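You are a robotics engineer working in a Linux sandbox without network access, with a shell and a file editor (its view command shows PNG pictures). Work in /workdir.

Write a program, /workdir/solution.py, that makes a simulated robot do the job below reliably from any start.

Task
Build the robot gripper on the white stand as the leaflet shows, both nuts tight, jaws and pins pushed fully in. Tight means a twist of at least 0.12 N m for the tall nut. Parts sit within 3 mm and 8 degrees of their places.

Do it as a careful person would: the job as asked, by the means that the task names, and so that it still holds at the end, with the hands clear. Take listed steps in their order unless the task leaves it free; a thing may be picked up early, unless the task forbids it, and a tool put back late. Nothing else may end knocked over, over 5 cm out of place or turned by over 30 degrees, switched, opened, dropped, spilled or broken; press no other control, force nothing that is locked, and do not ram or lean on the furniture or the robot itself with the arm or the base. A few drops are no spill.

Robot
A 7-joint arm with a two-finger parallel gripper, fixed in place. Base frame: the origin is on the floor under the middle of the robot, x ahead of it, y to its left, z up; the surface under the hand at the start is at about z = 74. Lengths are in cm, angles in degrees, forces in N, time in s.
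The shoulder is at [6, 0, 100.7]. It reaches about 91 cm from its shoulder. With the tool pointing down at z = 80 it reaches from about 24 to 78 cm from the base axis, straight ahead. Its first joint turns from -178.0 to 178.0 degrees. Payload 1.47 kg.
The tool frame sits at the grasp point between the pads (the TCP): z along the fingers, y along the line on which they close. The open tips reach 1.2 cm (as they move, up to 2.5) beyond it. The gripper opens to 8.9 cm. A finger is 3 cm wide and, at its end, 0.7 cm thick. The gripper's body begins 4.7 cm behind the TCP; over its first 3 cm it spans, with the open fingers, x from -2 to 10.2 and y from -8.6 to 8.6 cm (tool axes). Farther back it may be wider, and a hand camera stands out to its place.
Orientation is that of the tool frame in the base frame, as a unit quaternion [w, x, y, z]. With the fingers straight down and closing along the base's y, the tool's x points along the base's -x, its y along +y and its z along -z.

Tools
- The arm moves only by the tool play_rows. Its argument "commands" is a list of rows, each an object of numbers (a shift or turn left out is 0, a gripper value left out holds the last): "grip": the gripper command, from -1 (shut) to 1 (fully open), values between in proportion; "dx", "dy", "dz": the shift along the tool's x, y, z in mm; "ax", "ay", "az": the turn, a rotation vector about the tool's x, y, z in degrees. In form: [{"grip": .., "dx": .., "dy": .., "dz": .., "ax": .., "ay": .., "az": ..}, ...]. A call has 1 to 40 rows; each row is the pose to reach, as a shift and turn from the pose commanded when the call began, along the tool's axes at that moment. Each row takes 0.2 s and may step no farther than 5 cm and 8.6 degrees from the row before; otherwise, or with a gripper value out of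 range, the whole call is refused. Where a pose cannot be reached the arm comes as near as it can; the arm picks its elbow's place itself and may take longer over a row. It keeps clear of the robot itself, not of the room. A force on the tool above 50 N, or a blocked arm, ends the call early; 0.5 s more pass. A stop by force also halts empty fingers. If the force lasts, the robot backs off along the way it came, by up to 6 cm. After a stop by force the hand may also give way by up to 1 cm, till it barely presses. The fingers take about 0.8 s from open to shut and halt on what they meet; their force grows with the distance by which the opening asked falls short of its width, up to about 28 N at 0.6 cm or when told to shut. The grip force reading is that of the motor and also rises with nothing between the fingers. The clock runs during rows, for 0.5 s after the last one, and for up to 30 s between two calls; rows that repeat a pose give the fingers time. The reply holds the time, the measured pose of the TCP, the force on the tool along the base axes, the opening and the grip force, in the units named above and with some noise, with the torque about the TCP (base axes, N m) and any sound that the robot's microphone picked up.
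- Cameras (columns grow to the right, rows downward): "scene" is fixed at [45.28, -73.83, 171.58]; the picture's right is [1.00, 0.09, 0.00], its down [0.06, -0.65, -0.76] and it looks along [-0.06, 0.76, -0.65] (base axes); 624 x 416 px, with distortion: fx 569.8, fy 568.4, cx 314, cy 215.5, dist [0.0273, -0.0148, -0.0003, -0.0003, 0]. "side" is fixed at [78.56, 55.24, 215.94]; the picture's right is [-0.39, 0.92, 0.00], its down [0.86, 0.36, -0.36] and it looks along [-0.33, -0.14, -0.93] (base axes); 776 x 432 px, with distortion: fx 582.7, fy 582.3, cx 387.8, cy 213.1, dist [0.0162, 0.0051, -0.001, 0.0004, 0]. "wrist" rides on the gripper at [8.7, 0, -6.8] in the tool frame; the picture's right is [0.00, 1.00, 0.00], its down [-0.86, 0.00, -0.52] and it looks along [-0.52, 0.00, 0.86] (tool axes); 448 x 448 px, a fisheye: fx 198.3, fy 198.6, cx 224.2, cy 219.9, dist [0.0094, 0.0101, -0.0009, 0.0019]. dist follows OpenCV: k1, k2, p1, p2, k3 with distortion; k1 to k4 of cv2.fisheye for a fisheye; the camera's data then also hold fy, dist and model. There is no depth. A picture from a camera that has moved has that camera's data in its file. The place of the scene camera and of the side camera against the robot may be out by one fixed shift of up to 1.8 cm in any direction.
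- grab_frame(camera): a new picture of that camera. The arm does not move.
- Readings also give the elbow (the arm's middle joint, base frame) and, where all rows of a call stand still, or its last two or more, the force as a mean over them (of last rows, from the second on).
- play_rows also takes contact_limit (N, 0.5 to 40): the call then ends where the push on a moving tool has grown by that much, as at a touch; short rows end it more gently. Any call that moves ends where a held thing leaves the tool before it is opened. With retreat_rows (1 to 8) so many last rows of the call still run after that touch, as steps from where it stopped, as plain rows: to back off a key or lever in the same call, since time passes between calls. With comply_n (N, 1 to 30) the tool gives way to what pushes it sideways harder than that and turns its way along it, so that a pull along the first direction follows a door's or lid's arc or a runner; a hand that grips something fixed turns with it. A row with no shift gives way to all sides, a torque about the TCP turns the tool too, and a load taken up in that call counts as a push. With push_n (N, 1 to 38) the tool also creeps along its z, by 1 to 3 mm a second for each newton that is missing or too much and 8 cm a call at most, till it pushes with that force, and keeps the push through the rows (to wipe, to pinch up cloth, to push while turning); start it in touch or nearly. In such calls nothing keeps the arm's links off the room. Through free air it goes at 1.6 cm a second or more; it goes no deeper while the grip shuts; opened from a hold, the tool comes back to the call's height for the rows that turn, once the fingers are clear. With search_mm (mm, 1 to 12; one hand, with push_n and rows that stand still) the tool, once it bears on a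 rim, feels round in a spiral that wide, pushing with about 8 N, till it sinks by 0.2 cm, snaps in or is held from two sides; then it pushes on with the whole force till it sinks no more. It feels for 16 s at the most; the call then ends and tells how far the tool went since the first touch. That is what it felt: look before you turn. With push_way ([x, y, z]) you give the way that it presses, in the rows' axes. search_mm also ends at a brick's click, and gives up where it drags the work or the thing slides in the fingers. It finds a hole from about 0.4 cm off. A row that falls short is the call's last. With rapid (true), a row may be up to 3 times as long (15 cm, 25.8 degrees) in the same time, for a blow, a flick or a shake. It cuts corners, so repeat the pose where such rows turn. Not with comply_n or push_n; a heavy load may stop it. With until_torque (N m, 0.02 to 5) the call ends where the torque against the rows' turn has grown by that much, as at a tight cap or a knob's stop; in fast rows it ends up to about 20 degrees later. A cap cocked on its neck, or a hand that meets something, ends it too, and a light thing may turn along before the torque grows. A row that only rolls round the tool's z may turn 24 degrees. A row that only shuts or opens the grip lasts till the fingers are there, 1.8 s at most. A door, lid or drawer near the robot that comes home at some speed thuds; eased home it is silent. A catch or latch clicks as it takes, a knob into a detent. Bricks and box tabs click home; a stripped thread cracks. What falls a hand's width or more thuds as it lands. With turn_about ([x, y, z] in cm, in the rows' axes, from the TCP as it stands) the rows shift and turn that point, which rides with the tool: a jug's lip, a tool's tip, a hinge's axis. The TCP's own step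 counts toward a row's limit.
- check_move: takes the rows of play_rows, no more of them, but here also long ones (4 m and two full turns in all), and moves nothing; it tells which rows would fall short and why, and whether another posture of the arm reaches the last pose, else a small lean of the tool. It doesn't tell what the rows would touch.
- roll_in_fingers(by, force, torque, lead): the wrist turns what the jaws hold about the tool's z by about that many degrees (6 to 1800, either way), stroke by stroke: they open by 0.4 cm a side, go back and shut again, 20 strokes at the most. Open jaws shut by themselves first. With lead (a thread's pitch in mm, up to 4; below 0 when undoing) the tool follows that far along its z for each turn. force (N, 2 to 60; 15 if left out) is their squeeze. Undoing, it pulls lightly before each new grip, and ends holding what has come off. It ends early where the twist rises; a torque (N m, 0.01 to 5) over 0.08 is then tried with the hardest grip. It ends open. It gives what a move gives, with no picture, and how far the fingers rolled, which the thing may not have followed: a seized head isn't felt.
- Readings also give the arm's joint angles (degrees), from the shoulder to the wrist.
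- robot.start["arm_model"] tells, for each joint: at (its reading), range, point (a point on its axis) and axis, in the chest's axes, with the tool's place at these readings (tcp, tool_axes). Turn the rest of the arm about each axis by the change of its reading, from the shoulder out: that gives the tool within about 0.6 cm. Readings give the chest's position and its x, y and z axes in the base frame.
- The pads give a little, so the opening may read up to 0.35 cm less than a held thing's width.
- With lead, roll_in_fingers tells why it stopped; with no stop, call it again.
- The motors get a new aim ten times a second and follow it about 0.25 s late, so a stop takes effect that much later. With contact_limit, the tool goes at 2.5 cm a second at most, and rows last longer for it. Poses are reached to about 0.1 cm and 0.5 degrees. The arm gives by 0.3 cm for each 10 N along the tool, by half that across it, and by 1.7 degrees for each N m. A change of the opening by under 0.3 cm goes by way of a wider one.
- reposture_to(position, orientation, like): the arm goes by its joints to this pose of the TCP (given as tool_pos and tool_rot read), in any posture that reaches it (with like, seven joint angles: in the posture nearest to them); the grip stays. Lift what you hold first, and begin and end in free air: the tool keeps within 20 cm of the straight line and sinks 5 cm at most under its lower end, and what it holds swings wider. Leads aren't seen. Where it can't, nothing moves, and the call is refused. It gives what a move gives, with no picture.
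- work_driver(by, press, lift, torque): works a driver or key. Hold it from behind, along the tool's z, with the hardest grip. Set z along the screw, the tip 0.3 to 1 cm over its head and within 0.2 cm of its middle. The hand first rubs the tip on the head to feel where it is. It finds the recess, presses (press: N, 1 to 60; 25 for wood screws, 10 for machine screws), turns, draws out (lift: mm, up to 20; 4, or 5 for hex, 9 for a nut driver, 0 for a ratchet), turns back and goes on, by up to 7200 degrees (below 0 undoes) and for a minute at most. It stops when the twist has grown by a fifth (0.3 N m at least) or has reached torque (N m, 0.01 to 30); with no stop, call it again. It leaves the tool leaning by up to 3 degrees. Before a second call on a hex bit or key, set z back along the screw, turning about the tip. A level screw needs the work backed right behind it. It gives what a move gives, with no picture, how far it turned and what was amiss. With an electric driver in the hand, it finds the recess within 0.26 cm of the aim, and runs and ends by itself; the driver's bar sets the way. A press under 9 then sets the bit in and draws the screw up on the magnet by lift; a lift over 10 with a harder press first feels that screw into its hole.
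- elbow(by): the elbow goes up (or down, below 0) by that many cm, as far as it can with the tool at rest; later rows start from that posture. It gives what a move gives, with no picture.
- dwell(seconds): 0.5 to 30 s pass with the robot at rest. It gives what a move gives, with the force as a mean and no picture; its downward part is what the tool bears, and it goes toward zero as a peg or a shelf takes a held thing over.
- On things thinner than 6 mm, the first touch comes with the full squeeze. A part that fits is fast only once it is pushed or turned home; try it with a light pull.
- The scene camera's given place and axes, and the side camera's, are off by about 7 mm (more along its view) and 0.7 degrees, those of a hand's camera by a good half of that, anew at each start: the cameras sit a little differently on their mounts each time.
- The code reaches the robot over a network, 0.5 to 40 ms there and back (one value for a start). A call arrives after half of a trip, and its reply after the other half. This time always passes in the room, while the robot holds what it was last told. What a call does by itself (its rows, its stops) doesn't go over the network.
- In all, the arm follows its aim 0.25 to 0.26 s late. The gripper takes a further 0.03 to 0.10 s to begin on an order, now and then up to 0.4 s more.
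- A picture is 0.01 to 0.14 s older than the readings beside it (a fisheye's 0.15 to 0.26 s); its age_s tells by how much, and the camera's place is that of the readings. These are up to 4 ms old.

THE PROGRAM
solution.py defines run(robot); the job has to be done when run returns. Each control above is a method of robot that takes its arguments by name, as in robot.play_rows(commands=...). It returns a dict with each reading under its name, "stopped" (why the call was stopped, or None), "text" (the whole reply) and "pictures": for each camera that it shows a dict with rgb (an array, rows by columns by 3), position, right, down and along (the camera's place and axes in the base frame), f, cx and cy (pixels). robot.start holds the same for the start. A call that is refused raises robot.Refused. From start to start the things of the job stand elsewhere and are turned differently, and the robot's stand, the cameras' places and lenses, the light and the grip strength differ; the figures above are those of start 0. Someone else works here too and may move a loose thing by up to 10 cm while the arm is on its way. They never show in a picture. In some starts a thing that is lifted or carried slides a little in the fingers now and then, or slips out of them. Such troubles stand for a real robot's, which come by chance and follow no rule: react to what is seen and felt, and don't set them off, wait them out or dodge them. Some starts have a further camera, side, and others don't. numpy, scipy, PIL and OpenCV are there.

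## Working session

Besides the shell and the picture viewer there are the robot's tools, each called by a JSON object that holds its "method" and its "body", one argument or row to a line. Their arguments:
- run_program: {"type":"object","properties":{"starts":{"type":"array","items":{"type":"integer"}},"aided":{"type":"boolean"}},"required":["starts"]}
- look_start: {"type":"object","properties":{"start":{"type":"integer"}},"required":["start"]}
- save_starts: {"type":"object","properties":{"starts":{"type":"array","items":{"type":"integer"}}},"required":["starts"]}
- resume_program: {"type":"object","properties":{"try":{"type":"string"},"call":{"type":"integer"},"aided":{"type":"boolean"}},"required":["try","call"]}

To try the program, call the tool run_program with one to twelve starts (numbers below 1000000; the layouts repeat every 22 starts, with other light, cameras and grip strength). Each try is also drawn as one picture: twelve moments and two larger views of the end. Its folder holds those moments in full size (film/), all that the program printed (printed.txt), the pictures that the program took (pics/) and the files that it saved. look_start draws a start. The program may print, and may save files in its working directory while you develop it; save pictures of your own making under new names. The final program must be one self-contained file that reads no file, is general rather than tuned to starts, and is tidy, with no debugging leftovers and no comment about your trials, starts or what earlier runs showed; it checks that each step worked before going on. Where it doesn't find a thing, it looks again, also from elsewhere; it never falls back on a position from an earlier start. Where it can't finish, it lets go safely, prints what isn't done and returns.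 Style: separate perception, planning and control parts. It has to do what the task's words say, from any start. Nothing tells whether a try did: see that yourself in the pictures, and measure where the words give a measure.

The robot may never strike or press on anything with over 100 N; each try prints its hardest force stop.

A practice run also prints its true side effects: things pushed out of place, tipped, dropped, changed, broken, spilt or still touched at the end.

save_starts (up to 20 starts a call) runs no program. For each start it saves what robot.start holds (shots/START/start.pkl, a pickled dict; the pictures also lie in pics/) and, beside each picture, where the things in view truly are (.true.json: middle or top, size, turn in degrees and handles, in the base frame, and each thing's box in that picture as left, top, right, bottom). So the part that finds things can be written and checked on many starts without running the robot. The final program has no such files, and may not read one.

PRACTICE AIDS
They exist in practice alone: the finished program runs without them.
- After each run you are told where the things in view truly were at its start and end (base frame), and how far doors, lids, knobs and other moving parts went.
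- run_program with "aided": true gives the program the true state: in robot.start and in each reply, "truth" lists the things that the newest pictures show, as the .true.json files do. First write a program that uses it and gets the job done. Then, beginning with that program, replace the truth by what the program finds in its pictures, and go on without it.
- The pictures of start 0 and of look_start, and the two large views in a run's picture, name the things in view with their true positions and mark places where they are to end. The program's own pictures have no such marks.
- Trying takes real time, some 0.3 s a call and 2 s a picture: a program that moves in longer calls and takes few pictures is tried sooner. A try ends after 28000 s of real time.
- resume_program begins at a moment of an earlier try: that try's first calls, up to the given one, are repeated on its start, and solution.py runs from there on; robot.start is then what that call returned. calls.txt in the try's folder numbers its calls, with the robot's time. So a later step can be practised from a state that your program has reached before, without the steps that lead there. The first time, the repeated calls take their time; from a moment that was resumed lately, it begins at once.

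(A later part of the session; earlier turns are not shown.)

```bash
cd /workdir && cat src/00_head.py src/10_solids.py src/11_shapes.py src/12_kinds.py
```

```text
"""Builds the robot gripper on the white stand, in the order that the leaflet shows.

The file has five sections: geometry, solid models, perception, planning and control.
Lengths are in cm, angles in degrees and forces in N. A pose is a 4 x 4 matrix.
"""
from dataclasses import dataclass, field
from functools import cache, cached_property, lru_cache, partial
from itertools import product

import cv2
import numpy as np
from scipy.spatial.transform import Rotation

cv2.setNumThreads(1)


# ======================================================================================
# Geometry
# ======================================================================================

X, Y, Z = np.eye(3)


def unit(v):
    v = np.asarray(v)
    return v / (np.linalg.norm(v, axis=-1, keepdims=True) + 1e-9)


def dot(a, b):
    return np.einsum("...i,...i->...", a, b)


def shift(*offset):
    """The pose, or poses, of a pure shift, given as x, y, z or as an array."""
    offset = np.asarray(offset[0] if len(offset) == 1 else offset, float)
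    poses = np.tile(np.eye(4), offset.shape[:-1] + (1, 1))
    poses[..., :3, 3] = offset
    return poses


def turn(vector):
    """The pose, or poses, of a pure turn by a rotation vector."""
    vector = np.asarray(vector, float)
    poses = shift(0 * vector)
    poses[..., :3, :3] = Rotation.from_rotvec(vector, degrees=True).as_matrix()
    return poses


def frame(y, z, origin):
    """The pose with these y and z axes."""
    pose = shift(origin)
    pose[:3, :3] = np.column_stack([np.cross(y, z), y, z])
    return pose


def inverse(pose):
    return np.linalg.inv(pose)


def rotate(pose, vectors):
    return vectors @ np.swapaxes(pose[..., :3, :3], -1, -2)


def apply(pose, points):
    origin = pose[..., :3, 3]
    return rotate(pose, np.asarray(points)) + (origin if pose.ndim == 2 else origin[:, None])


def turn_about(point, vector):
    return shift(point) @ turn(vector) @ shift(-np.asarray(point))


def rotation_vector(pose):
    return Rotation.from_matrix(pose[..., :3, :3]).as_rotvec(degrees=True)


def angle_between(a, b):
    return np.degrees(np.arccos(np.clip(dot(unit(a), unit(b)), -1, 1)))


def swing(a, b):
    """The rotation vector of the shortest turn from direction a to direction b."""
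    axis = np.cross(a, b)
    if np.linalg.norm(axis) < 1e-6:
        axis = np.cross(a, X if abs(a[0]) < 0.9 else Y)
    return unit(axis) * angle_between(a, b)


def separation(a, b):
    """The distance and the angle between two poses."""
    return (np.linalg.norm(a[..., :3, 3] - b[..., :3, 3], axis=-1),
            np.linalg.norm(rotation_vector(inverse(a) @ b), axis=-1))


def line(a, b, step, angle):
    """Poses on the straight way from a (left out) to b, at most a step and an angle apart."""
    distance, turned = separation(a, b)
    count = max(1, int(np.ceil(max(distance / step, turned / angle))))
    share = np.arange(1, count + 1)[:, None] / count
    return (shift(share * (b[:3, 3] - a[:3, 3])) @ a
            @ turn(share * rotation_vector(inverse(a) @ b)))


def lattice(*axes):
    return np.stack(np.meshgrid(*axes, indexing="ij"), -1)


def sphere_points(count):
    z = 1 - (2 * np.arange(count) + 1) / count
    around = np.arange(count) * np.pi * (3 - np.sqrt(5))
    radius = np.sqrt(1 - z * z)
    return np.column_stack([radius * np.cos(around), radius * np.sin(around), z])
# ======================================================================================
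# Solid models
# ======================================================================================

TABLE, MAT, METAL, BLACK, SLATE, BLUE, ORANGE, YELLOW, BRASS, RED, PAPER, ROOM = range(12)
HOLE = None
ALONG_X = frame(Z, X, (0, 0, 0))
ALONG_Y = frame(X, Y, (0, 0, 0))
VIEW_DIRECTIONS = sphere_points(400)


class Block:
    """A prism of some material, or a hole, whose section is a rounded rectangle.

    Its profile lists heights, or pairs of a height and how much the section has grown there.
    """

    def __init__(self, material, size, profile, radius=0.0, at=(0, 0, 0), axes=np.eye(4)):
        self.material, self.radius = material, radius
        self.core = np.array(size) / 2 - radius
        self.heights, self.growth = np.array(
            [level if isinstance(level, tuple) else (level, 0) for level in profile], float).T
        self.pose = shift(at) @ axes
        self.to_local = inverse(self.pose).astype(np.float32)

    def distance(self, points):
        x, y, z = np.moveaxis(apply(self.to_local, points), -1, 0)
        x, y = np.abs(x) - self.core[0], np.abs(y) - self.core[1]
        side = self._corner(x, y) - self.radius - np.interp(z, self.heights, self.growth)
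        ends = np.maximum(self.heights[0] - z, z - self.heights[-1])
        return self._corner(side, ends - (0.004 if self.material is HOLE else 0))

    @staticmethod
    def _corner(a, b):
        return np.hypot(np.maximum(a, 0), np.maximum(b, 0)) + np.minimum(np.maximum(a, b), 0)

    def ring(self, height, spacing):
        """Points and tangents round the section at a height, in the block's own axes."""
        radius = self.radius + np.interp(height, self.heights, self.growth)
        core = self.core + (radius if self.radius == 0 else min(radius, 0))
        radius = max(radius, 0) if self.radius else 0
        angles = np.radians(90 * np.arange(4)[:, None] + np.linspace(0, 90, 25))
        corners = np.array([[1, 1], [-1, 1], [-1, -1], [1, -1]]) * core
        loop = corners[:, None] + radius * np.stack([np.cos(angles), np.sin(angles)], -1)
        loop = np.vstack([loop.reshape(-1, 2), loop[0, 0]])
        run = np.r_[0, np.cumsum(np.linalg.norm(np.diff(loop, axis=0), axis=1))]
        count = max(4, 2 * round(run[-1] / spacing / 2))
        stops = (np.arange(count) + 0.5) * run[-1] / count
        here, ahead = (np.column_stack([np.interp(s, run, loop[:, 0]),
                                        np.interp(s, run, loop[:, 1]), np.full(count, height)])
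                       for s in (stops, stops + 1e-3))
        return here, unit(ahead - here)

    def levels(self, spacing):
        count = max(1, round(np.ptp(self.heights) / spacing))
        return self.heights[0] + (np.arange(count) + 0.5) * np.ptp(self.heights) / count

    def edges(self, spacing):
        """Rows of point, tangent and radius. With a radius, the row is the axis of a round
        side, whose outline depends on where it is seen from."""
        rows = [[*point, *tangent, 0] for height in self.heights
                for point, tangent in zip(*self.ring(height, spacing))]
        corners = np.unique(np.array(list(product((-1, 1), repeat=2))) * self.core + 0.0, axis=0)
        for height, corner in product(self.levels(spacing), corners):
            grown = np.interp(height, self.heights, self.growth)
            if self.radius:
                rows += [[*corner, height, *Z, side * (self.radius + grown)] for side in (-1, 1)]
            else:
                rows.append([*(corner + np.sign(corner) * grown), height, *Z, 0])
        rows = np.array(rows)
        return np.column_stack([apply(self.pose, rows[:, :3]), rotate(self.pose, rows[:, 3:6]),
                                rows[:, 6]])

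    def skin(self, spacing):
        """Points spread evenly over the surface."""
        sides = [self.ring(height, spacing)[0] for height in self.levels(spacing)]
        counts = np.maximum(1, np.round(2 * (self.core + self.radius) / spacing))
        across = [(np.arange(count) - (count - 1) / 2) * spacing for count in counts]
        ends = lattice(*across, self.heights[[0, -1]]).reshape(-1, 3)
        points = apply(self.pose, np.vstack(sides + [ends]))
        return points[self.distance(points) < 0.01]


def rod(material, diameter, profile, **placement):
    return Block(material, (diameter, diameter), profile, diameter / 2, **placement)


class Solid:
    """Blocks joined together, less the holes among them."""

    def __init__(self, *blocks):
        self.blocks = blocks
        self.filled = [block for block in blocks if block.material is not HOLE]
        self.rings = [(block.material, [apply(block.pose, block.ring(height, 0.1)[0])
                                        for height in block.heights]) for block in self.filled]
        rims = np.vstack([ring for _, rings in self.rings for ring in rings])
        self.low, self.high = rims.min(0), rims.max(0)
        self.middle = (self.low + self.high) / 2
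        self.reach = np.linalg.norm(rims - self.middle, axis=1).max()
        self.spacing = 0.08 + 0.025 * self.reach
        self.voxel = 0.025 + 0.009 * self.reach

    def distance(self, points):
        """The signed distance from the surface; it is negative inside."""
        result = np.inf
        for block in self.filled:
            result = np.minimum(result, block.distance(points))
        for block in self.blocks:
            if block.material is HOLE:
                result = np.maximum(result, -block.distance(points))
        return result

    @cached_property
    def _interior(self):
        axes = [np.arange(low - self.voxel, high + 2 * self.voxel, self.voxel, dtype=np.float32)
                for low, high in zip(self.low, self.high)]
        return np.concatenate([self.distance(lattice(xs, *axes[1:])) < -0.6 * self.voxel
                               for xs in np.array_split(axes[0], 16)])

    def hides(self, points, directions):
        """Whether the solid lies in the way of rays that leave these points."""
        steps = 1.5 * self.voxel + 2 * self.reach * np.linspace(0, 1, 36) ** 1.7
        hidden = np.zeros(points.shape[:-1], bool)
        start = (points - self.low) / self.voxel + 1.5
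        for step in steps / self.voxel:
            cells = np.moveaxis((start + step * directions).astype(np.int32), -1, 0)
            hidden |= self._interior.take(np.ravel_multi_index(cells, self._interior.shape, "clip"))
        return hidden

    @cached_property
    def edges(self):
        """Rows of point, tangent, radius and how plainly the edge shows, in shuffled order."""
        rows = np.vstack([block.edges(self.spacing) for block in self.blocks])
        points, tangents = rows[:, :3], rows[:, 3:6]
        u = unit(np.cross(tangents, (0.31, 0.53, 0.79)))
        v = np.cross(tangents, u)
        filled = np.mean([self.distance(points + 0.03 * (np.cos(a) * u + np.sin(a) * v)) < 0
                          for a in np.radians(np.arange(0, 360, 10))], axis=0)
        plain = np.select([rows[:, 6] != 0, filled < 0.08, filled < 0.33, filled < 0.44,
                           filled < 0.58, filled < 0.9], [1, 0, 1, 0.6, 0, 0.4], 0)
        return np.random.default_rng(0).permutation(np.column_stack([rows, plain])[plain > 0])

    @cached_property
    def skin(self):
        """Rows of surface point, outward normal and material, in shuffled order."""
        points = np.vstack([block.skin(1.5 * self.spacing) for block in self.blocks])
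        normals = unit(np.column_stack([self.distance(points + 0.02 * axis)
                                        - self.distance(points - 0.02 * axis) for axis in (X, Y, Z)]))
        outer = ((self.distance(points + 0.04 * normals) > 0.015)
                 & (self.distance(points - 0.04 * normals) < -0.015))
        nearest = np.argmin([block.distance(points) for block in self.filled], axis=0)
        materials = np.array([block.material for block in self.filled])[nearest]
        return np.random.default_rng(0).permutation(
            np.column_stack([points, normals, materials])[outer])

    @cached_property
    def points(self):
        """Points on the faces and on the sharp edges, in shuffled order."""
        points = np.vstack([self.skin[:, :3], self.edges[self.edges[:, 6] == 0, :3]])
        return np.random.default_rng(0).permutation(points)

    def outline(self, eyes, count=None):
        """Edge points as each eye sees them: points, tangents and the length each stands for."""
        rows = self.edges[:count]
        centres, tangents, radii = rows[:, :3], rows[:, 3:6], rows[:, 6:7]
        sight = eyes[:, None] - centres
        across = np.cross(tangents, unit(sight))
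        points = centres + radii * unit(across)
        seen = ~self.hides(points, unit(sight)) & (np.abs(self.distance(points)) < 0.02)
        length = rows[:, 7] * self.spacing * len(self.edges) / len(rows)
        return (points, np.broadcast_to(tangents, points.shape),
                seen * length * np.linalg.norm(across, axis=-1))

    def faces(self, eyes, count=None):
        """Surface points as each eye sees them: points, materials and the area each stands for."""
        rows = self.skin[:count]
        sight = unit(eyes[:, None] - rows[:, :3])
        points = np.broadcast_to(rows[:, :3], sight.shape)
        area = (1.5 * self.spacing) ** 2 * len(self.skin) / len(rows)
        areas = area * np.maximum(dot(sight, rows[:, 3:6]), 0) * ~self.hides(points, sight)
        return points, np.broadcast_to(rows[:, 6:7].astype(int), areas.shape + (1,)), areas

    @cached_property
    def sketches(self):
        """A short outline and a few surface points for each of the VIEW_DIRECTIONS."""
        def thinned(points, values, weights, count):
            kept = np.argsort(weights <= 0.25 * weights.max(1, keepdims=True), axis=1,
                              kind="stable")[:, :count]
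            index = np.arange(len(kept))[:, None], kept
            scale = weights.sum(1, keepdims=True) / (weights[index].sum(1, keepdims=True) + 1e-9)
            return points[index], values[index], weights[index] * scale

        eyes = self.middle + VIEW_DIRECTIONS * (16 + self.reach)
        return thinned(*self.outline(eyes, 300), 72), thinned(*self.faces(eyes, 220), 48)
# The stand's frame has its origin on top of the round platform, x to the right and y to the back
# (the yellow mark is in front). A part's frame is that of its place there, at its foot.
TABLE_Z = 74.0
TABLE_IN_STAND = -3.0
STUDS = ((0, -3.0, 0), (0, 3.0, 0))
BOSS = (3.6, -2.73, 0)

TABLE_TOP = Block(TABLE, (120, 70), [-4, -3], at=(0, 14.5, 0))
TABLE_RIM = apply(TABLE_TOP.pose, TABLE_TOP.ring(TABLE_IN_STAND, 1.0)[0])
STAND = Solid(
    Block(METAL, (12.4, 11.2), [-3.0, -2.0]),
    rod(METAL, 9.3, [-2.2, -0.75, (-0.6, -0.15)]),
    rod(METAL, 8.9, [-1.0, 0]),
    *(rod(METAL, 0.57, [-0.2, 6.8, (6.95, -0.12)], at=at) for at in STUDS))
MATS = (Solid(Block(MAT, (28.9, 20.6), [-3.0, -2.2], at=(-25.05, 0.2, 0))),
        Solid(Block(MAT, (29.2, 25.1), [-3.0, -2.2], at=(25.17, -2.08, 0))))
BENCH = Solid(*MATS[0].blocks, *MATS[1].blocks, STAND.blocks[0])
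FIXTURES = (
    Solid(*(Block(MAT, (0.6, 6.6), [-2.2, -1.3], at=(x, 4.0, 0)) for x in (-25.7, -23.3))),
    Solid(Block(MAT, (2.0, 2.0), [-2.2, -0.9], at=(-28.0, -5.5, 0))),
    Solid(*(Block(MAT, (2.0, 0.6), [-2.2, -1.1], at=(x, -11.3, 0)) for x in (15.0, 21.0)),
          *(Block(MAT, (1.1, 0.6), [-2.2, -0.7], at=(x, -8.7, 0)) for x in (15.0, 21.0))),
    Solid(*(rod(MAT, 0.45, [-2.2, -1.4], at=(x, 5.5, 0)) for x in (29.0, 35.0))))
LEAFLET_LEAN = turn(-28.3 * X)
LEAFLET = Solid(
    Block(PAPER, (42.9, 0.4), [0, 31.4], axes=LEAFLET_LEAN),
    Block(PAPER, (42.9, 16.5), [0, 0.4], at=(0, 8.4, 0)))
ADAPTER = Solid(
    Block(BLACK, (5.6, 8.4), [0, 1.05], 1.3),
    rod(HOLE, 1.68, [0, 1.05]),
    *(rod(HOLE, 0.78, [0, 1.05], at=at) for at in STUDS))
GASKET = Solid(
    Block(BLUE, (4.8, 7.8), [0, 0.2], 0.6),
    rod(HOLE, 1.6, [0, 0.2]),
    *(rod(HOLE, 0.72, [0, 0.2], at=at) for at in STUDS))
HOUSING = Solid(
    Block(METAL, (4.8, 7.8), [0, 3.6], 0.6),
    rod(METAL, 1.85, [0.2, 2.15], at=BOSS),
    rod(HOLE, 1.12, [0.45, 2.15], at=BOSS),
    rod(HOLE, 3.42, [0.6, 3.6]),
    *(rod(HOLE, 0.82, [0, 3.6], at=at) for at in STUDS))
SENSOR = Solid(
    rod(METAL, 1.0, [(0, -0.12), 0.12, 2.1]),
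    rod(YELLOW, 1.48, [1.9, 4.15, (4.3, -0.12)]))
SPRING = Solid(
    rod(BLACK, 3.0, [0, 1.55]),
    rod(HOLE, 2.56, [0, 1.55]))
PISTON = Solid(
    rod(BRASS, 3.18, [(0, -0.15), 0.15, 0.9, (1.0, -0.07)]),
    rod(METAL, 1.18, [0.8, 3.25, (3.4, -0.15)]))
GUIDE = Solid(
    Block(SLATE, (11.2, 3.16), [0, 0.6]),
    Block(SLATE, (4.8, 7.8), [0, 0.6], 0.6),
    Block(SLATE, (8.6, 3.16), [0.2, 1.9]),
    Block(HOLE, (9.0, 1.56), [0.6, 1.9]),
    Block(HOLE, (9.0, 2.3), [0.6, 1.5]),
    rod(HOLE, 1.3, [0, 0.6]),
    *(rod(HOLE, 0.68, [0, 0.6], at=at) for at in STUDS))
NUT = Solid(
    rod(BRASS, 1.15, [0, 1.4]),
    rod(BRASS, 1.6, [1.2, 2.52, (2.6, -0.05)]),
    rod(HOLE, 0.62, [0, 2.6]))
JAW = Solid(
    Block(METAL, (3.4, 2.2), [0, 0.75]),
    Block(METAL, (3.4, 1.4), [0.5, 1.7]),
    Block(METAL, (3.4, 2.2), [1.35, 2.25]),
    Block(METAL, (1.2, 1.2), [2.1, 3.8, (4.0, -0.16)]),
    rod(HOLE, 0.6, [-0.6, 0.6], at=(0, 0, 3.1), axes=ALONG_Y))
FINGER = Solid(
    Block(BLACK, (2.2, 2.1), [0, 2.6]),
    Block(BLACK, (1.3, 2.1), [2.3, 4.6], at=(-0.45, 0, 0)),
    Block(BLACK, (0.7, 1.3), [4.4, 6.15, (6.3, -0.12)], at=(-0.45, 0, 0)),
    Block(HOLE, (1.3, 1.3), [(0, 0.15), 0.15, 1.85]),
    rod(HOLE, 0.7, [-1.05, 1.05], at=(0, 0, 0.85), axes=ALONG_Y))
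PIN = Solid(
    rod(METAL, 0.45, [(0, -0.12), 0.15, 2.7]),
    rod(RED, 1.38, [2.5, 3.95, (4.1, -0.15)]))
PAD = Solid(
    Block(ORANGE, (2.0, 2.2), [0, 2.0], at=(-0.2, 0, 0)),
    Block(HOLE, (0.76, 1.36), [(0, 0.15), 0.15, 2.0]),
    Block(HOLE, (0.5, 2.0), [(-1.2, 0.7), -0.78], at=(0, 0, 1.0), axes=ALONG_X))


OPEN_GAP = 8.9
CAMERA_IN_TOOL = shift(8.65, 0, -6.82) @ turn(-31.15 * Y) @ turn(90 * Z)


def tip_reach(gap):
    """How far the fingertips lie beyond the TCP; the fingers swing on links 5.5 cm long."""
    return np.sqrt(5.5 ** 2 - (gap / 2 - 0.9) ** 2) - 2.97


def hand_boxes(gap):
    """The robot's hand as boxes in the tool frame, each a low and a high corner. Only the half
    at positive y is given, and the first box is the finger's plate."""
    finger = [(1.6, 0.7, 0.0, 4.3), (1.3, 1.05, 0.5, 4.3), (1.1, 1.5, 1.0, 5.0),
              (1.0, 2.4, 3.8, 6.0), (1.0, 3.4, 5.2, 7.5), (0.7, 4.2, 7.0, 10.5)]
    tip = tip_reach(gap)
    boxes = [((-half, gap / 2, tip - end), (half, gap / 2 + thickness, tip - begin))
             for half, thickness, begin, end in finger]
    palm, body = ((-2.1, 0, -8), (2.1, 5.4, -4.7)), ((-5.9, 0, -15), (3.8, 5.4, -7.7))
    camera, stalk = ((7.3, 0, -10.4), (11.2, 1.7, -6)), ((3.8, 0, -13.5), (8, 0.7, -9))
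    wrist = ((-4.5, 0, -30), (4.5, 4.5, -15))
    return np.array(boxes + [palm, body, camera, stalk, wrist], np.float32)


def box_edges(box, spacing):
    """Points along the edges of a box."""
    return np.vstack([
        lattice(*(np.linspace(*box[:, i], 2 + (i == axis) * int(np.ptp(box[:, i]) / spacing))
                  for i in range(3))).reshape(-1, 3) for axis in range(3)])
ROUND = 0
SIDES = (X, -X, Y, -Y)


@dataclass(eq=False)
class Kind:
    """A kind of part."""
    name: str
    solid: Solid
    material: int      # the material that gives it away in a picture
    symmetry: int      # how many turns about its z look alike, or ROUND
    rests: tuple       # its directions that point up when it lies on a level surface, usual first
    count: int = 1

    @cached_property
    def mark(self):
        """The middle of its telling material."""
        skin = self.solid.skin
        return skin[skin[:, 6] == self.material, :3].mean(0)


KINDS = {kind.name: kind for kind in (
    Kind("gasket", GASKET, BLUE, 2, (Z,)),
    Kind("pad", PAD, ORANGE, 1, (Z, *SIDES, -Z), 2),
    Kind("pin", PIN, RED, ROUND, (X, -Z), 2),
    Kind("sensor", SENSOR, YELLOW, ROUND, (Z, X, -Z)),
    Kind("piston", PISTON, BRASS, ROUND, (Z, unit(X - 0.4 * Z))),
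    Kind("nut", NUT, BRASS, ROUND, (Z, X, -Z), 2),
    Kind("housing", HOUSING, METAL, 1, (Z, X, Y, -Y, -Z)),
    Kind("guide", GUIDE, SLATE, 2, (Z, -Z)),
    Kind("adapter", ADAPTER, BLACK, 2, (Z,)),
    Kind("finger", FINGER, BLACK, 1, (Z, *SIDES), 2),
    Kind("spring", SPRING, BLACK, ROUND, (Z, X)),
    Kind("jaw", JAW, METAL, 2, (Z, X, Y), 2))}


@dataclass(eq=False)
class Part:
    kind: Kind
    pose: np.ndarray = None      # None while it is held or has not been found

    @property
    def middle(self):
        return apply(self.pose, self.kind.solid.middle)


GROUND_CELL = 0.1
GROUND_CORNER = np.array([-60.0, -21.0])


@cache
def ground_map(shrink):
    """Heights of the table and what is fixed to it, in the stand's frame, with everything
    narrowed (or, below 0, widened) by so many cells."""
    heights = np.full((580, 1200), TABLE_IN_STAND, np.float32)
    tops = [rings[-1] for solid in (*MATS, *FIXTURES, STAND) for _, rings in solid.rings]
    for top in tops:
        cells = np.round((top[:, :2] - GROUND_CORNER) / GROUND_CELL).astype(np.int32)
        cv2.fillPoly(heights, [cells], float(top[0, 2]))
    kernel = np.ones((2 * abs(shrink) + 1,) * 2, np.uint8)
    return (cv2.erode if shrink > 0 else cv2.dilate)(heights, kernel)


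@dataclass
class Scene:
    """What is known about the table: the poses of the stand, the leaflet and the parts."""
    stand: np.ndarray
    leaflet: np.ndarray = None
    parts: list = field(default_factory=lambda: [
        Part(kind) for kind in KINDS.values() for _ in range(kind.count)])
    fitted: dict = field(default_factory=dict)     # the parts on the stand, by their steps' titles

    def loose(self):
        return [part for part in self.parts
                if part.pose is not None and part not in self.fitted.values()]

    def things(self, *without):
        """Pairs of solid and pose, the flat and far ones first."""
        things = [(solid, self.stand) for solid in MATS]
        if self.leaflet is not None:
            things.append((LEAFLET, self.leaflet))
        things += [(solid, self.stand) for solid in (*FIXTURES, STAND)]
        return things + [(part.kind.solid, part.pose) for part in self.parts
                         if part.pose is not None and part not in without]

    def cloud(self, *without):
        """Points all over the stand, the fixtures and the parts."""
        return np.vstack([apply(pose, solid.points) for solid, pose in self.things(*without)
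                          if solid not in (*MATS, LEAFLET)]).astype(np.float32)

    def ground(self, points, shrink=0):
        """The height of the fixed surface under each point."""
        return self._heights(ground_map(shrink), points)

    def skyline(self, *without):
        """A function that gives the height of the topmost surface, parts included, at points."""
        heights, cloud = np.full_like(ground_map(0), TABLE_IN_STAND), self.cloud(*without)
        cells = np.round(self._cells(cloud)).astype(int).T[::-1]
        np.maximum.at(heights.ravel(), np.ravel_multi_index(cells, heights.shape, "clip"),
                      cloud[:, 2] - self.stand[2, 3])
        heights = cv2.morphologyEx(heights, cv2.MORPH_CLOSE, np.ones((5, 5), np.uint8))
        return partial(self._heights, np.maximum(heights, ground_map(0)))

    def _cells(self, points):
        local = (points[..., :2] - self.stand[:2, 3]) @ self.stand[:2, :2]
        return (local - GROUND_CORNER) / GROUND_CELL

    def _heights(self, heights, points):
        return look_up(heights, self._cells(points), cv2.INTER_NEAREST) + self.stand[2, 3]
```

```bash
cd /workdir && cat src/20_views.py src/22_bench.py
```

```text
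# ======================================================================================
# Perception
# ======================================================================================

EDGE_CONTRAST = 4.0
EDGE_DIRECTIONS = 8
TONE_SCALE = 32

# Colours are logarithmic and relative to the mats' grey: lightness, warmth and greenness, with
# the bluish tint of shade taken out. A material is a mixture of (share, mean, spread).
COLOUR_AXES = (np.array([[1 / 3, 1, -0.5], [1 / 3, 0, 1], [1 / 3, -1, -0.5]])
               @ np.array([[1, -0.45, 0.16], [0, 1, 0], [0, 0, 1]]))
COLOUR_BINS = (np.arange(-2.4, 0.9, 0.12), np.arange(-1.4, 1.5, 0.025), np.arange(-0.45, 0.4, 0.0125))
MATERIAL_COLOURS = {
    TABLE: [(0.7, (-0.22, -0.02, 0.11), (0.16, 0.04, 0.02)),
            (0.3, (-0.5, -0.04, 0.14), (0.25, 0.05, 0.02))],
    MAT: [(0.85, (-0.02, 0.0, 0.0), (0.17, 0.035, 0.014)),
          (0.15, (-0.45, 0.05, 0.0), (0.25, 0.05, 0.02))],
    METAL: [(0.3, (-0.63, -0.06, 0.03), (0.3, 0.11, 0.05)),
            (0.45, (-0.16, -0.09, 0.0), (0.23, 0.06, 0.018)),
            (0.25, (0.3, -0.18, 0.02), (0.18, 0.06, 0.02))],
    BLACK: [(0.55, (-1.25, 0.0, 0.02), (0.45, 0.1, 0.06)),
            (0.45, (-0.9, -0.11, 0.0), (0.33, 0.065, 0.022))],
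    SLATE: [(0.47, (-1.0, -0.13, 0.01), (0.36, 0.1, 0.035)),
            (0.53, (-0.32, -0.13, 0.0), (0.29, 0.055, 0.017))],
    BLUE: [(0.4, (-0.4, -0.9, 0.07), (0.25, 0.22, 0.05)),
           (0.6, (-0.44, -1.24, 0.16), (0.25, 0.15, 0.04))],
    ORANGE: [(0.5, (-0.8, 1.25, -0.06), (0.35, 0.38, 0.05)),
             (0.5, (-0.2, 0.95, -0.04), (0.2, 0.26, 0.035))],
    YELLOW: [(0.45, (-0.5, 1.3, 0.32), (0.27, 0.2, 0.06)),
             (0.55, (-0.29, 0.8, 0.18), (0.27, 0.22, 0.05))],
    BRASS: [(0.78, (-0.4, 0.58, 0.08), (0.33, 0.17, 0.04)),
            (0.17, (0.16, 0.28, 0.09), (0.2, 0.16, 0.05)),
            (0.05, (0.4, -0.09, 0.04), (0.15, 0.08, 0.025))],
    RED: [(0.6, (-0.45, 0.75, -0.33), (0.28, 0.2, 0.1)),
          (0.4, (-0.66, 1.15, -0.45), (0.28, 0.18, 0.07))],
    PAPER: [(0.7, (0.2, -0.05, 0.02), (0.2, 0.06, 0.02)),
            (0.3, (-0.5, 0.1, 0.0), (0.6, 0.3, 0.05))],
    ROOM: [(1.0, (-0.3, -0.3, 0.04), (0.4, 0.2, 0.04)),
           (0.7, (-1.2, -0.1, 0.02), (0.4, 0.12, 0.05)),
           (0.5, (0.0, -0.12, 0.01), (0.3, 0.07, 0.02))]}


def look_up(image, pixels, interpolation=cv2.INTER_LINEAR):
    """The image's values at any array of pixels."""
    flat = pixels.reshape(-1, 2).astype(np.float32)
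    padded = np.pad(flat, ((0, -len(flat) % 256), (0, 0))).reshape(-1, 256, 2)
    values = cv2.remap(image, padded, None, interpolation, borderMode=cv2.BORDER_REPLICATE)
    values = values.reshape((-1,) + image.shape[2:])[:len(flat)]
    return values.reshape(pixels.shape[:-1] + image.shape[2:])


def colour_of(rgb):
    return np.log(rgb + np.float32(10)) @ COLOUR_AXES


@cache
def colour_density(material):
    """How likely a material is to show each colour of the COLOUR_BINS."""
    colours = lattice(*COLOUR_BINS).reshape(-1, 3)
    return sum(share / np.prod(spread) * (1 + (((colours - mean) / spread) ** 2).sum(1) / 9) ** -6
               for share, mean, spread in MATERIAL_COLOURS[material]).astype(np.float32)


@cache
def stray_density():
    """The same for whatever may show where something else is expected."""
    return (0.15 * (colour_density(TABLE) + colour_density(MAT)) + 0.05
            + 0.02 * sum(map(colour_density, MATERIAL_COLOURS)))


class View:
    """A picture, with the lens and the pose of the camera that took it."""

    def __init__(self, picture):
        self.rgb = np.ascontiguousarray(picture["rgb"], np.uint8)
        u, _, v = np.linalg.svd(np.column_stack([picture[k] for k in ("right", "down", "along")]))
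        self.given_pose = shift(picture["position"])
        self.given_pose[:3, :3] = u @ v
        self.pose = self.given_pose
        self.tool = None
        self.grey = None
        self.focal = np.array([picture["f"], picture.get("fy", picture["f"])])
        self.centre = np.array([picture["cx"], picture["cy"]])
        self.distortion = np.array(picture.get("dist", np.zeros(5)))
        self.fisheye = picture.get("model") == "fisheye"
        self.usable = np.zeros(self.rgb.shape[:2], np.uint8)
        self.usable[2:-2, 2:-2] = 1
        if self.fisheye:
            size = np.array(self.usable.shape)
            offsets = lattice(*map(np.arange, size)) - size / 2
            self.usable[np.linalg.norm(offsets, axis=-1) > size.min() / 2 - 6] = 0

    @property
    def eye(self):
        return self.pose[:3, 3]

    def project(self, points):
        x, y, z = np.moveaxis((points - self.eye) @ self.pose[:3, :3], -1, 0)
        k = self.distortion
        if self.fisheye:
            r = np.hypot(x, y) + 1e-9
            t = np.arctan2(r, z)
            s = t * t
            scale = t * (1 + s * (k[0] + s * (k[1] + s * (k[2] + s * k[3])))) / r
            u, v = x * scale, y * scale
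        else:
            x, y = (np.clip(w / np.maximum(z, 1e-3), -1.5, 1.5) for w in (x, y))
            s = x * x + y * y
            scale = 1 + s * (k[0] + s * (k[1] + s * k[4]))
            u = x * scale + 2 * k[2] * x * y + k[3] * (s + 2 * x * x)
            v = y * scale + 2 * k[3] * x * y + k[2] * (s + 2 * y * y)
        return np.stack([u, v], -1) * self.focal + self.centre

    def shows(self, pixels):
        return look_up(self.usable, pixels, cv2.INTER_NEAREST)

    def paint(self, image, points, value, convex=True):
        """Fills the hull of these points, or the loop through them, in an image."""
        pixels = np.round(np.clip(self.project(points), -2000, 2000) * 8).astype(np.int32)
        cv2.fillPoly(image, [cv2.convexHull(pixels) if convex else pixels], value, shift=3)

    def ride_on_hand(self, tcp, gap, mount_error):
        """Places the hand's camera by the reading of the TCP, and marks what the hand hides."""
        self.tool = self.given_pose @ inverse(CAMERA_IN_TOOL)
        self.tool[:3, 3] = tcp
        self.given_pose = self.tool @ CAMERA_IN_TOOL
        self.pose = self.given_pose @ mount_error
        free = np.ones_like(self.usable)
        for box, side in product(hand_boxes(gap)[:7], (1, -1)):
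            self.paint(free, apply(self.tool, box_edges(box, 1.5) * (1, side, 1)), 0)
        free[int(0.87 * len(free)):] = 0
        self.usable &= cv2.erode(free, np.ones((5, 5), np.uint8))

    def expected_materials(self, scene, without=None):
        """The material that each pixel would show if only the known things were there."""
        image = np.full(self.usable.shape, ROOM, np.uint8)
        self.paint(image, apply(scene.stand, TABLE_RIM), TABLE, convex=False)
        for solid, pose in scene.things(without):
            for material, rings in solid.rings:
                if solid.reach > 12:
                    for ring in rings:
                        self.paint(image, apply(pose, ring), material, convex=False)
                if solid.reach <= 12 or material == PAPER:
                    self.paint(image, apply(pose, np.vstack(rings)), material)
        return image

    @cached_property
    def colour_bins(self):
        colours = colour_of(cv2.GaussianBlur(self.rgb.astype(np.float32), (0, 0), 0.6)) - self.grey
        cells = [np.round((colours[..., i] - bins[0]) / (bins[1] - bins[0])).astype(int)
                 for i, bins in enumerate(COLOUR_BINS)]
        return np.ravel_multi_index(cells, tuple(map(len, COLOUR_BINS)), "clip").astype(np.int32)

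    def likeness(self, material, expected):
        """From -1 to 1, how much more each pixel looks like a material than like the expected."""
        other = stray_density()[self.colour_bins]
        for known in np.flatnonzero(np.bincount(expected.ravel())):
            where = expected == known
            other[where] += colour_density(known)[self.colour_bins[where]] * (0.8 if known <= MAT else 2)
        own = colour_density(material)[self.colour_bins]
        return (own - other) / (own + other) * self.usable

    @cached_property
    def tones(self):
        """Brightness and two colour differences."""
        tones = cv2.cvtColor(self.rgb.astype(np.float32), cv2.COLOR_RGB2YCrCb)
        tones = cv2.GaussianBlur(tones * np.float32([1, 1.3, 1.3]), (0, 0), 0.5)
        return np.round(tones * TONE_SCALE).astype(np.int16)

    @cached_property
    def edge_distances(self):
        """For each edge direction, the distance to the nearest such edge in eighths of a pixel."""
        gx, gy = (cv2.Sobel(self.tones, cv2.CV_16S, *order, scale=1 / 8) for order in ((1, 0), (0, 1)))
        level = EDGE_CONTRAST * TONE_SCALE
        edges = cv2.Canny(gx, gy, 0.55 * level, level, L2gradient=True) > 0
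        gx, gy = gx.astype(np.float32), gy.astype(np.float32)
        doubled = np.arctan2(2 * dot(gx, gy), dot(gx, gx) - dot(gy, gy)) + np.pi
        maps = []
        for index in range(EDGE_DIRECTIONS):
            alike = edges & (np.cos(doubled - 2 * np.pi * index / EDGE_DIRECTIONS) > 0.68)
            distances = cv2.distanceTransform((~alike).astype(np.uint8), cv2.DIST_L2, 3)
            maps.append(np.where(self.usable, np.minimum(8 * distances, 254), 255).astype(np.uint8))
        return np.array(maps)

    def match_edges(self, points, tangents, span):
        """Seeks the picture's edges within a span of pixels across the given ones.

        Gives each edge's normal (in pixels per cm), the offset to the match (in pixels),
        how distinct the match is (0 to 1) and whether the picture shows the place.
        """
        normals = unit(np.cross(tangents, points - self.eye))
        pixels = self.project(points)
        across = (self.project(points + 0.02 * normals) - pixels) / 0.02
        scale = np.linalg.norm(across, axis=-1, keepdims=True) + 1e-9
        across = across / scale
        along = across[..., ::-1] * (0.8, -0.8)
        pitch = 0.5 if span <= 2.5 else 1.0
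        taps = np.arange(-np.ceil(span / pitch) - 2, np.ceil(span / pitch) + 3) * pitch
        probes = (pixels[..., None, :] + taps[:, None] * across[..., None, :]).astype(np.float32)
        left, right = (look_up(self.tones, probes + side * along[..., None, :].astype(np.float32))
                       / np.float32(TONE_SCALE) for side in (-1, 1))
        both, sideways = left + right, (left - right)[..., 1:-1, :] / 1.6
        slope = (both[..., 2:, :] - both[..., :-2, :]) / (4 * pitch)
        strength = np.sqrt(np.maximum(dot(slope, slope) - 1.5 * dot(sideways, sideways), 0))
        before, here, after = strength[..., :-2], strength[..., 1:-1], strength[..., 2:]
        distinct = here ** 2 / (here ** 2 + EDGE_CONTRAST ** 2) * (here >= before) * (here > after)
        merit = distinct * here ** 0.4 * np.exp(-(taps[2:-2] / span) ** 2 * 1.5, dtype=np.float32)
        best = merit.argmax(-1)[..., None]
        before, here, after, distinct = (np.take_along_axis(a, best, -1)[..., 0]
                                         for a in (before, here, after, distinct))
        vertex = np.clip(0.5 * (after - before) / (2 * here - before - after + 1e-6), -0.5, 0.5)
        shown = self.shows(pixels)
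        return normals * scale, taps[2:-2][best[..., 0]] + pitch * vertex, distinct * shown, shown


def edge_equations(view, points, tangents, lengths, pivot, span):
    """Linear equations for the small shift and turn (radians, about a pivot) that bring these
    edges on to the picture's: rows, right sides and weights."""
    normals, offsets, distinct, _ = view.match_edges(points, tangents, span)
    rows = np.concatenate([normals, np.cross(points - pivot, normals)], -1)
    return rows, offsets, lengths * distinct / (1 + (offsets / (0.35 * span)) ** 2)


def nudge(step, pivot):
    """The pose of a small shift and turn as edge_equations has them."""
    return shift(step[..., :3]) @ turn_about(pivot, np.degrees(step[..., 3:]))


def in_sight(points, eye, things):
    """Whether none of the things stands between each point and the eye."""
    seen = np.ones(points.shape[:-1], bool)
    middle = points.reshape(-1, 3).mean(0)
    for solid, pose in things:
        if solid.reach < 12 and np.linalg.norm(apply(pose, solid.middle) - middle) < solid.reach + 7:
            local = apply(inverse(pose), points)
            directions = unit(apply(inverse(pose), eye) - local)
            skipped = np.maximum(dot(solid.middle - local, directions) - solid.reach, 0.12)
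            seen &= ~solid.hides(local + skipped[..., None] * directions, directions)
    return seen


def seen_outline(solid, pose, view, hidden_by=()):
    points, tangents, lengths = (a[0] for a in solid.outline(apply(inverse(pose), view.eye)[None]))
    seen = (lengths > 0) & in_sight(apply(pose, points), view.eye, hidden_by)
    return points[seen], tangents[seen], lengths[seen]


def calibrate(things, views, spans):
    """Fits the poses of things, given as (solid, pose), together with the error of the camera's
    mount, which it applies to the views. Returns the poses and that error."""
    poses = [pose for _, pose in things]
    error = inverse(views[0].given_pose) @ views[0].pose
    size = 6 * len(things) + 6
    for span in spans:
        matrix, right = np.diag(np.tile([0.5, 0.5, 0.5, 20, 20, 20], size // 6)), np.zeros(size)
        for (index, (solid, _)), view in product(enumerate(things), views):
            pose = poses[index]
            points, tangents, lengths = seen_outline(solid, pose, view)
            points = apply(pose, points)
            own, offsets, weights = edge_equations(view, points, rotate(pose, tangents), lengths,
                                                   pose[:3, 3], span)
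            rows = np.zeros((len(own), size))
            rows[:, 6 * index:6 * index + 6] = own
            rows[:, -6:-3] = -own[:, :3] @ view.pose[:3, :3]
            rows[:, -3:] = -np.cross(points - view.eye, own[:, :3]) @ view.pose[:3, :3]
            matrix += (rows.T * weights) @ rows
            right += (rows.T * weights) @ offsets
        steps = np.linalg.solve(matrix, right).reshape(-1, 6)
        poses = [nudge(step, pose[:3, 3]) @ pose for step, pose in zip(steps, poses)]
        error = error @ nudge(steps[-1], np.zeros(3))
        for view in views:
            view.pose = view.given_pose @ error
    return poses, error


def refine(solid, pose, views, spans=(2.5, 2, 2, 1.5, 1.5), stiffness=3.0 * np.eye(6), hidden_by=()):
    """The pose nearby at which the solid's edges agree best with the views. The stiffness holds
    back each step of the shift and the turn."""
    for index, span in enumerate(spans):
        if index % 3 == 0:
            outlines = [seen_outline(solid, pose, view, hidden_by) for view in views]
        pivot = apply(pose, solid.middle)
        matrix, right = stiffness.copy(), np.zeros(6)
        for view, (points, tangents, lengths) in zip(views, outlines):
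            rows, offsets, weights = edge_equations(view, apply(pose, points),
                                                    rotate(pose, tangents), lengths, pivot, span)
            matrix += (rows.T * weights) @ rows
            right += (rows.T * weights) @ offsets
        pose = nudge(np.linalg.solve(matrix, right), pivot) @ pose
    return pose
def find_stand_roughly(views):
    """The stand's pose, from the pattern that it makes with the grey mats on the green table.
    Returns it with the pattern's correlation."""
    cell = 0.8
    ground = lattice(np.arange(-110, 110, cell), np.arange(-110, 110, cell), [TABLE_Z + 0.8])[:, :, 0]
    grey = np.zeros(ground.shape[:2], np.float32)
    seen = np.zeros_like(grey)
    for view in views:
        pixels = view.project(ground)
        green = np.log(look_up(view.rgb, pixels) + 8.0) @ (-0.5, 1, -0.5)
        grey += view.shows(pixels) * np.clip((0.12 - green) / 0.06, -1, 1)
        seen += view.shows(pixels)
    grey /= np.maximum(seen, 1)
    window = lattice(*[np.arange(-60, 61) * cell] * 2, [TABLE_IN_STAND + 0.4])[:, :, 0]
    best, best_pose = -np.inf, None
    for yaw in range(0, 360, 3):
        points = rotate(turn(-yaw * Z), window)
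        inside = np.any([np.all((points > solid.low) & (points < solid.high), -1)
                         for solid in (STAND, *MATS)], axis=0)
        around = np.all(np.abs(points[..., :2] - (0, -1.5)) < (44, 16.5), -1)
        pattern = around * (inside - inside[around].mean())
        scores = cv2.filter2D(grey, -1, pattern / np.abs(pattern).sum(), borderType=cv2.BORDER_CONSTANT)
        scores[unit(ground[..., :2]) @ turn(yaw * Z)[:2, 1] < 0.2] = -1
        if scores.max() > best:
            x, y, _ = ground.reshape(-1, 3)[scores.argmax()]
            best, best_pose = scores.max(), shift(x, y, TABLE_Z - TABLE_IN_STAND) @ turn(yaw * Z)
    return best_pose, best


def levelled(pose):
    return turn_about(pose[:3, 3], swing(pose[:3, 2], Z)) @ pose


def mat_grey(views, stand):
    """The colour that the mats have in these views."""
    points = apply(stand, np.vstack([mat.skin[mat.skin[:, 5] > 0.9, :3] for mat in MATS]))
    colours = []
    for view in views:
        pixels = view.project(points)
        colours.append(look_up(view.rgb, pixels)[view.shows(pixels) > 0])
    return np.median(colour_of(np.vstack(colours)), axis=0)


def find_leaflet(views, stand):
    """The leaflet's pose: where paper meets the green table in front of it and beside it."""
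    half = LEAFLET.high[0]
    across = np.linspace(0.5 - half, half - 0.5, 15)
    sides = np.array([-1, 1])
    paper = rotate(LEAFLET_LEAN, np.vstack([
        lattice(across, [0], [0.7, 2.0]).reshape(-1, 3),
        lattice(sides * (half - 1), [0], np.arange(1, 9)).reshape(-1, 3)]))
    table = np.vstack([
        lattice(across, [-0.8, -2.0], [0]).reshape(-1, 3),
        rotate(LEAFLET_LEAN, lattice(sides * (half + 1), [0], np.arange(0, 4, 0.5)).reshape(-1, 3))])
    greens = [view.likeness(TABLE, np.full(view.usable.shape, PAPER)) for view in views]
    best = np.array([0.0, 22.0, 0.0])
    for spread, steps in (((24, 12, 27), (17, 17, 13)), ((4, 2, 5), (11, 9, 11))):
        trials = best + lattice(*(np.linspace(-s, s, n) for s, n in zip(spread, steps))).reshape(-1, 3)
        poses = (stand @ shift(trials * (1, 1, 0) + TABLE_IN_STAND * Z) @ turn(trials * Z))
        scores = sum(look_up(green, view.project(apply(poses, table))).sum(1)
                     - look_up(green, view.project(apply(poses, paper))).sum(1)
                     for view, green in zip(views, greens))
        best, pose = trials[scores.argmax()], poses[scores.argmax()]
    return refine(LEAFLET, pose, views, (4, 3, 3, 2), LEVEL_ONLY)
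```

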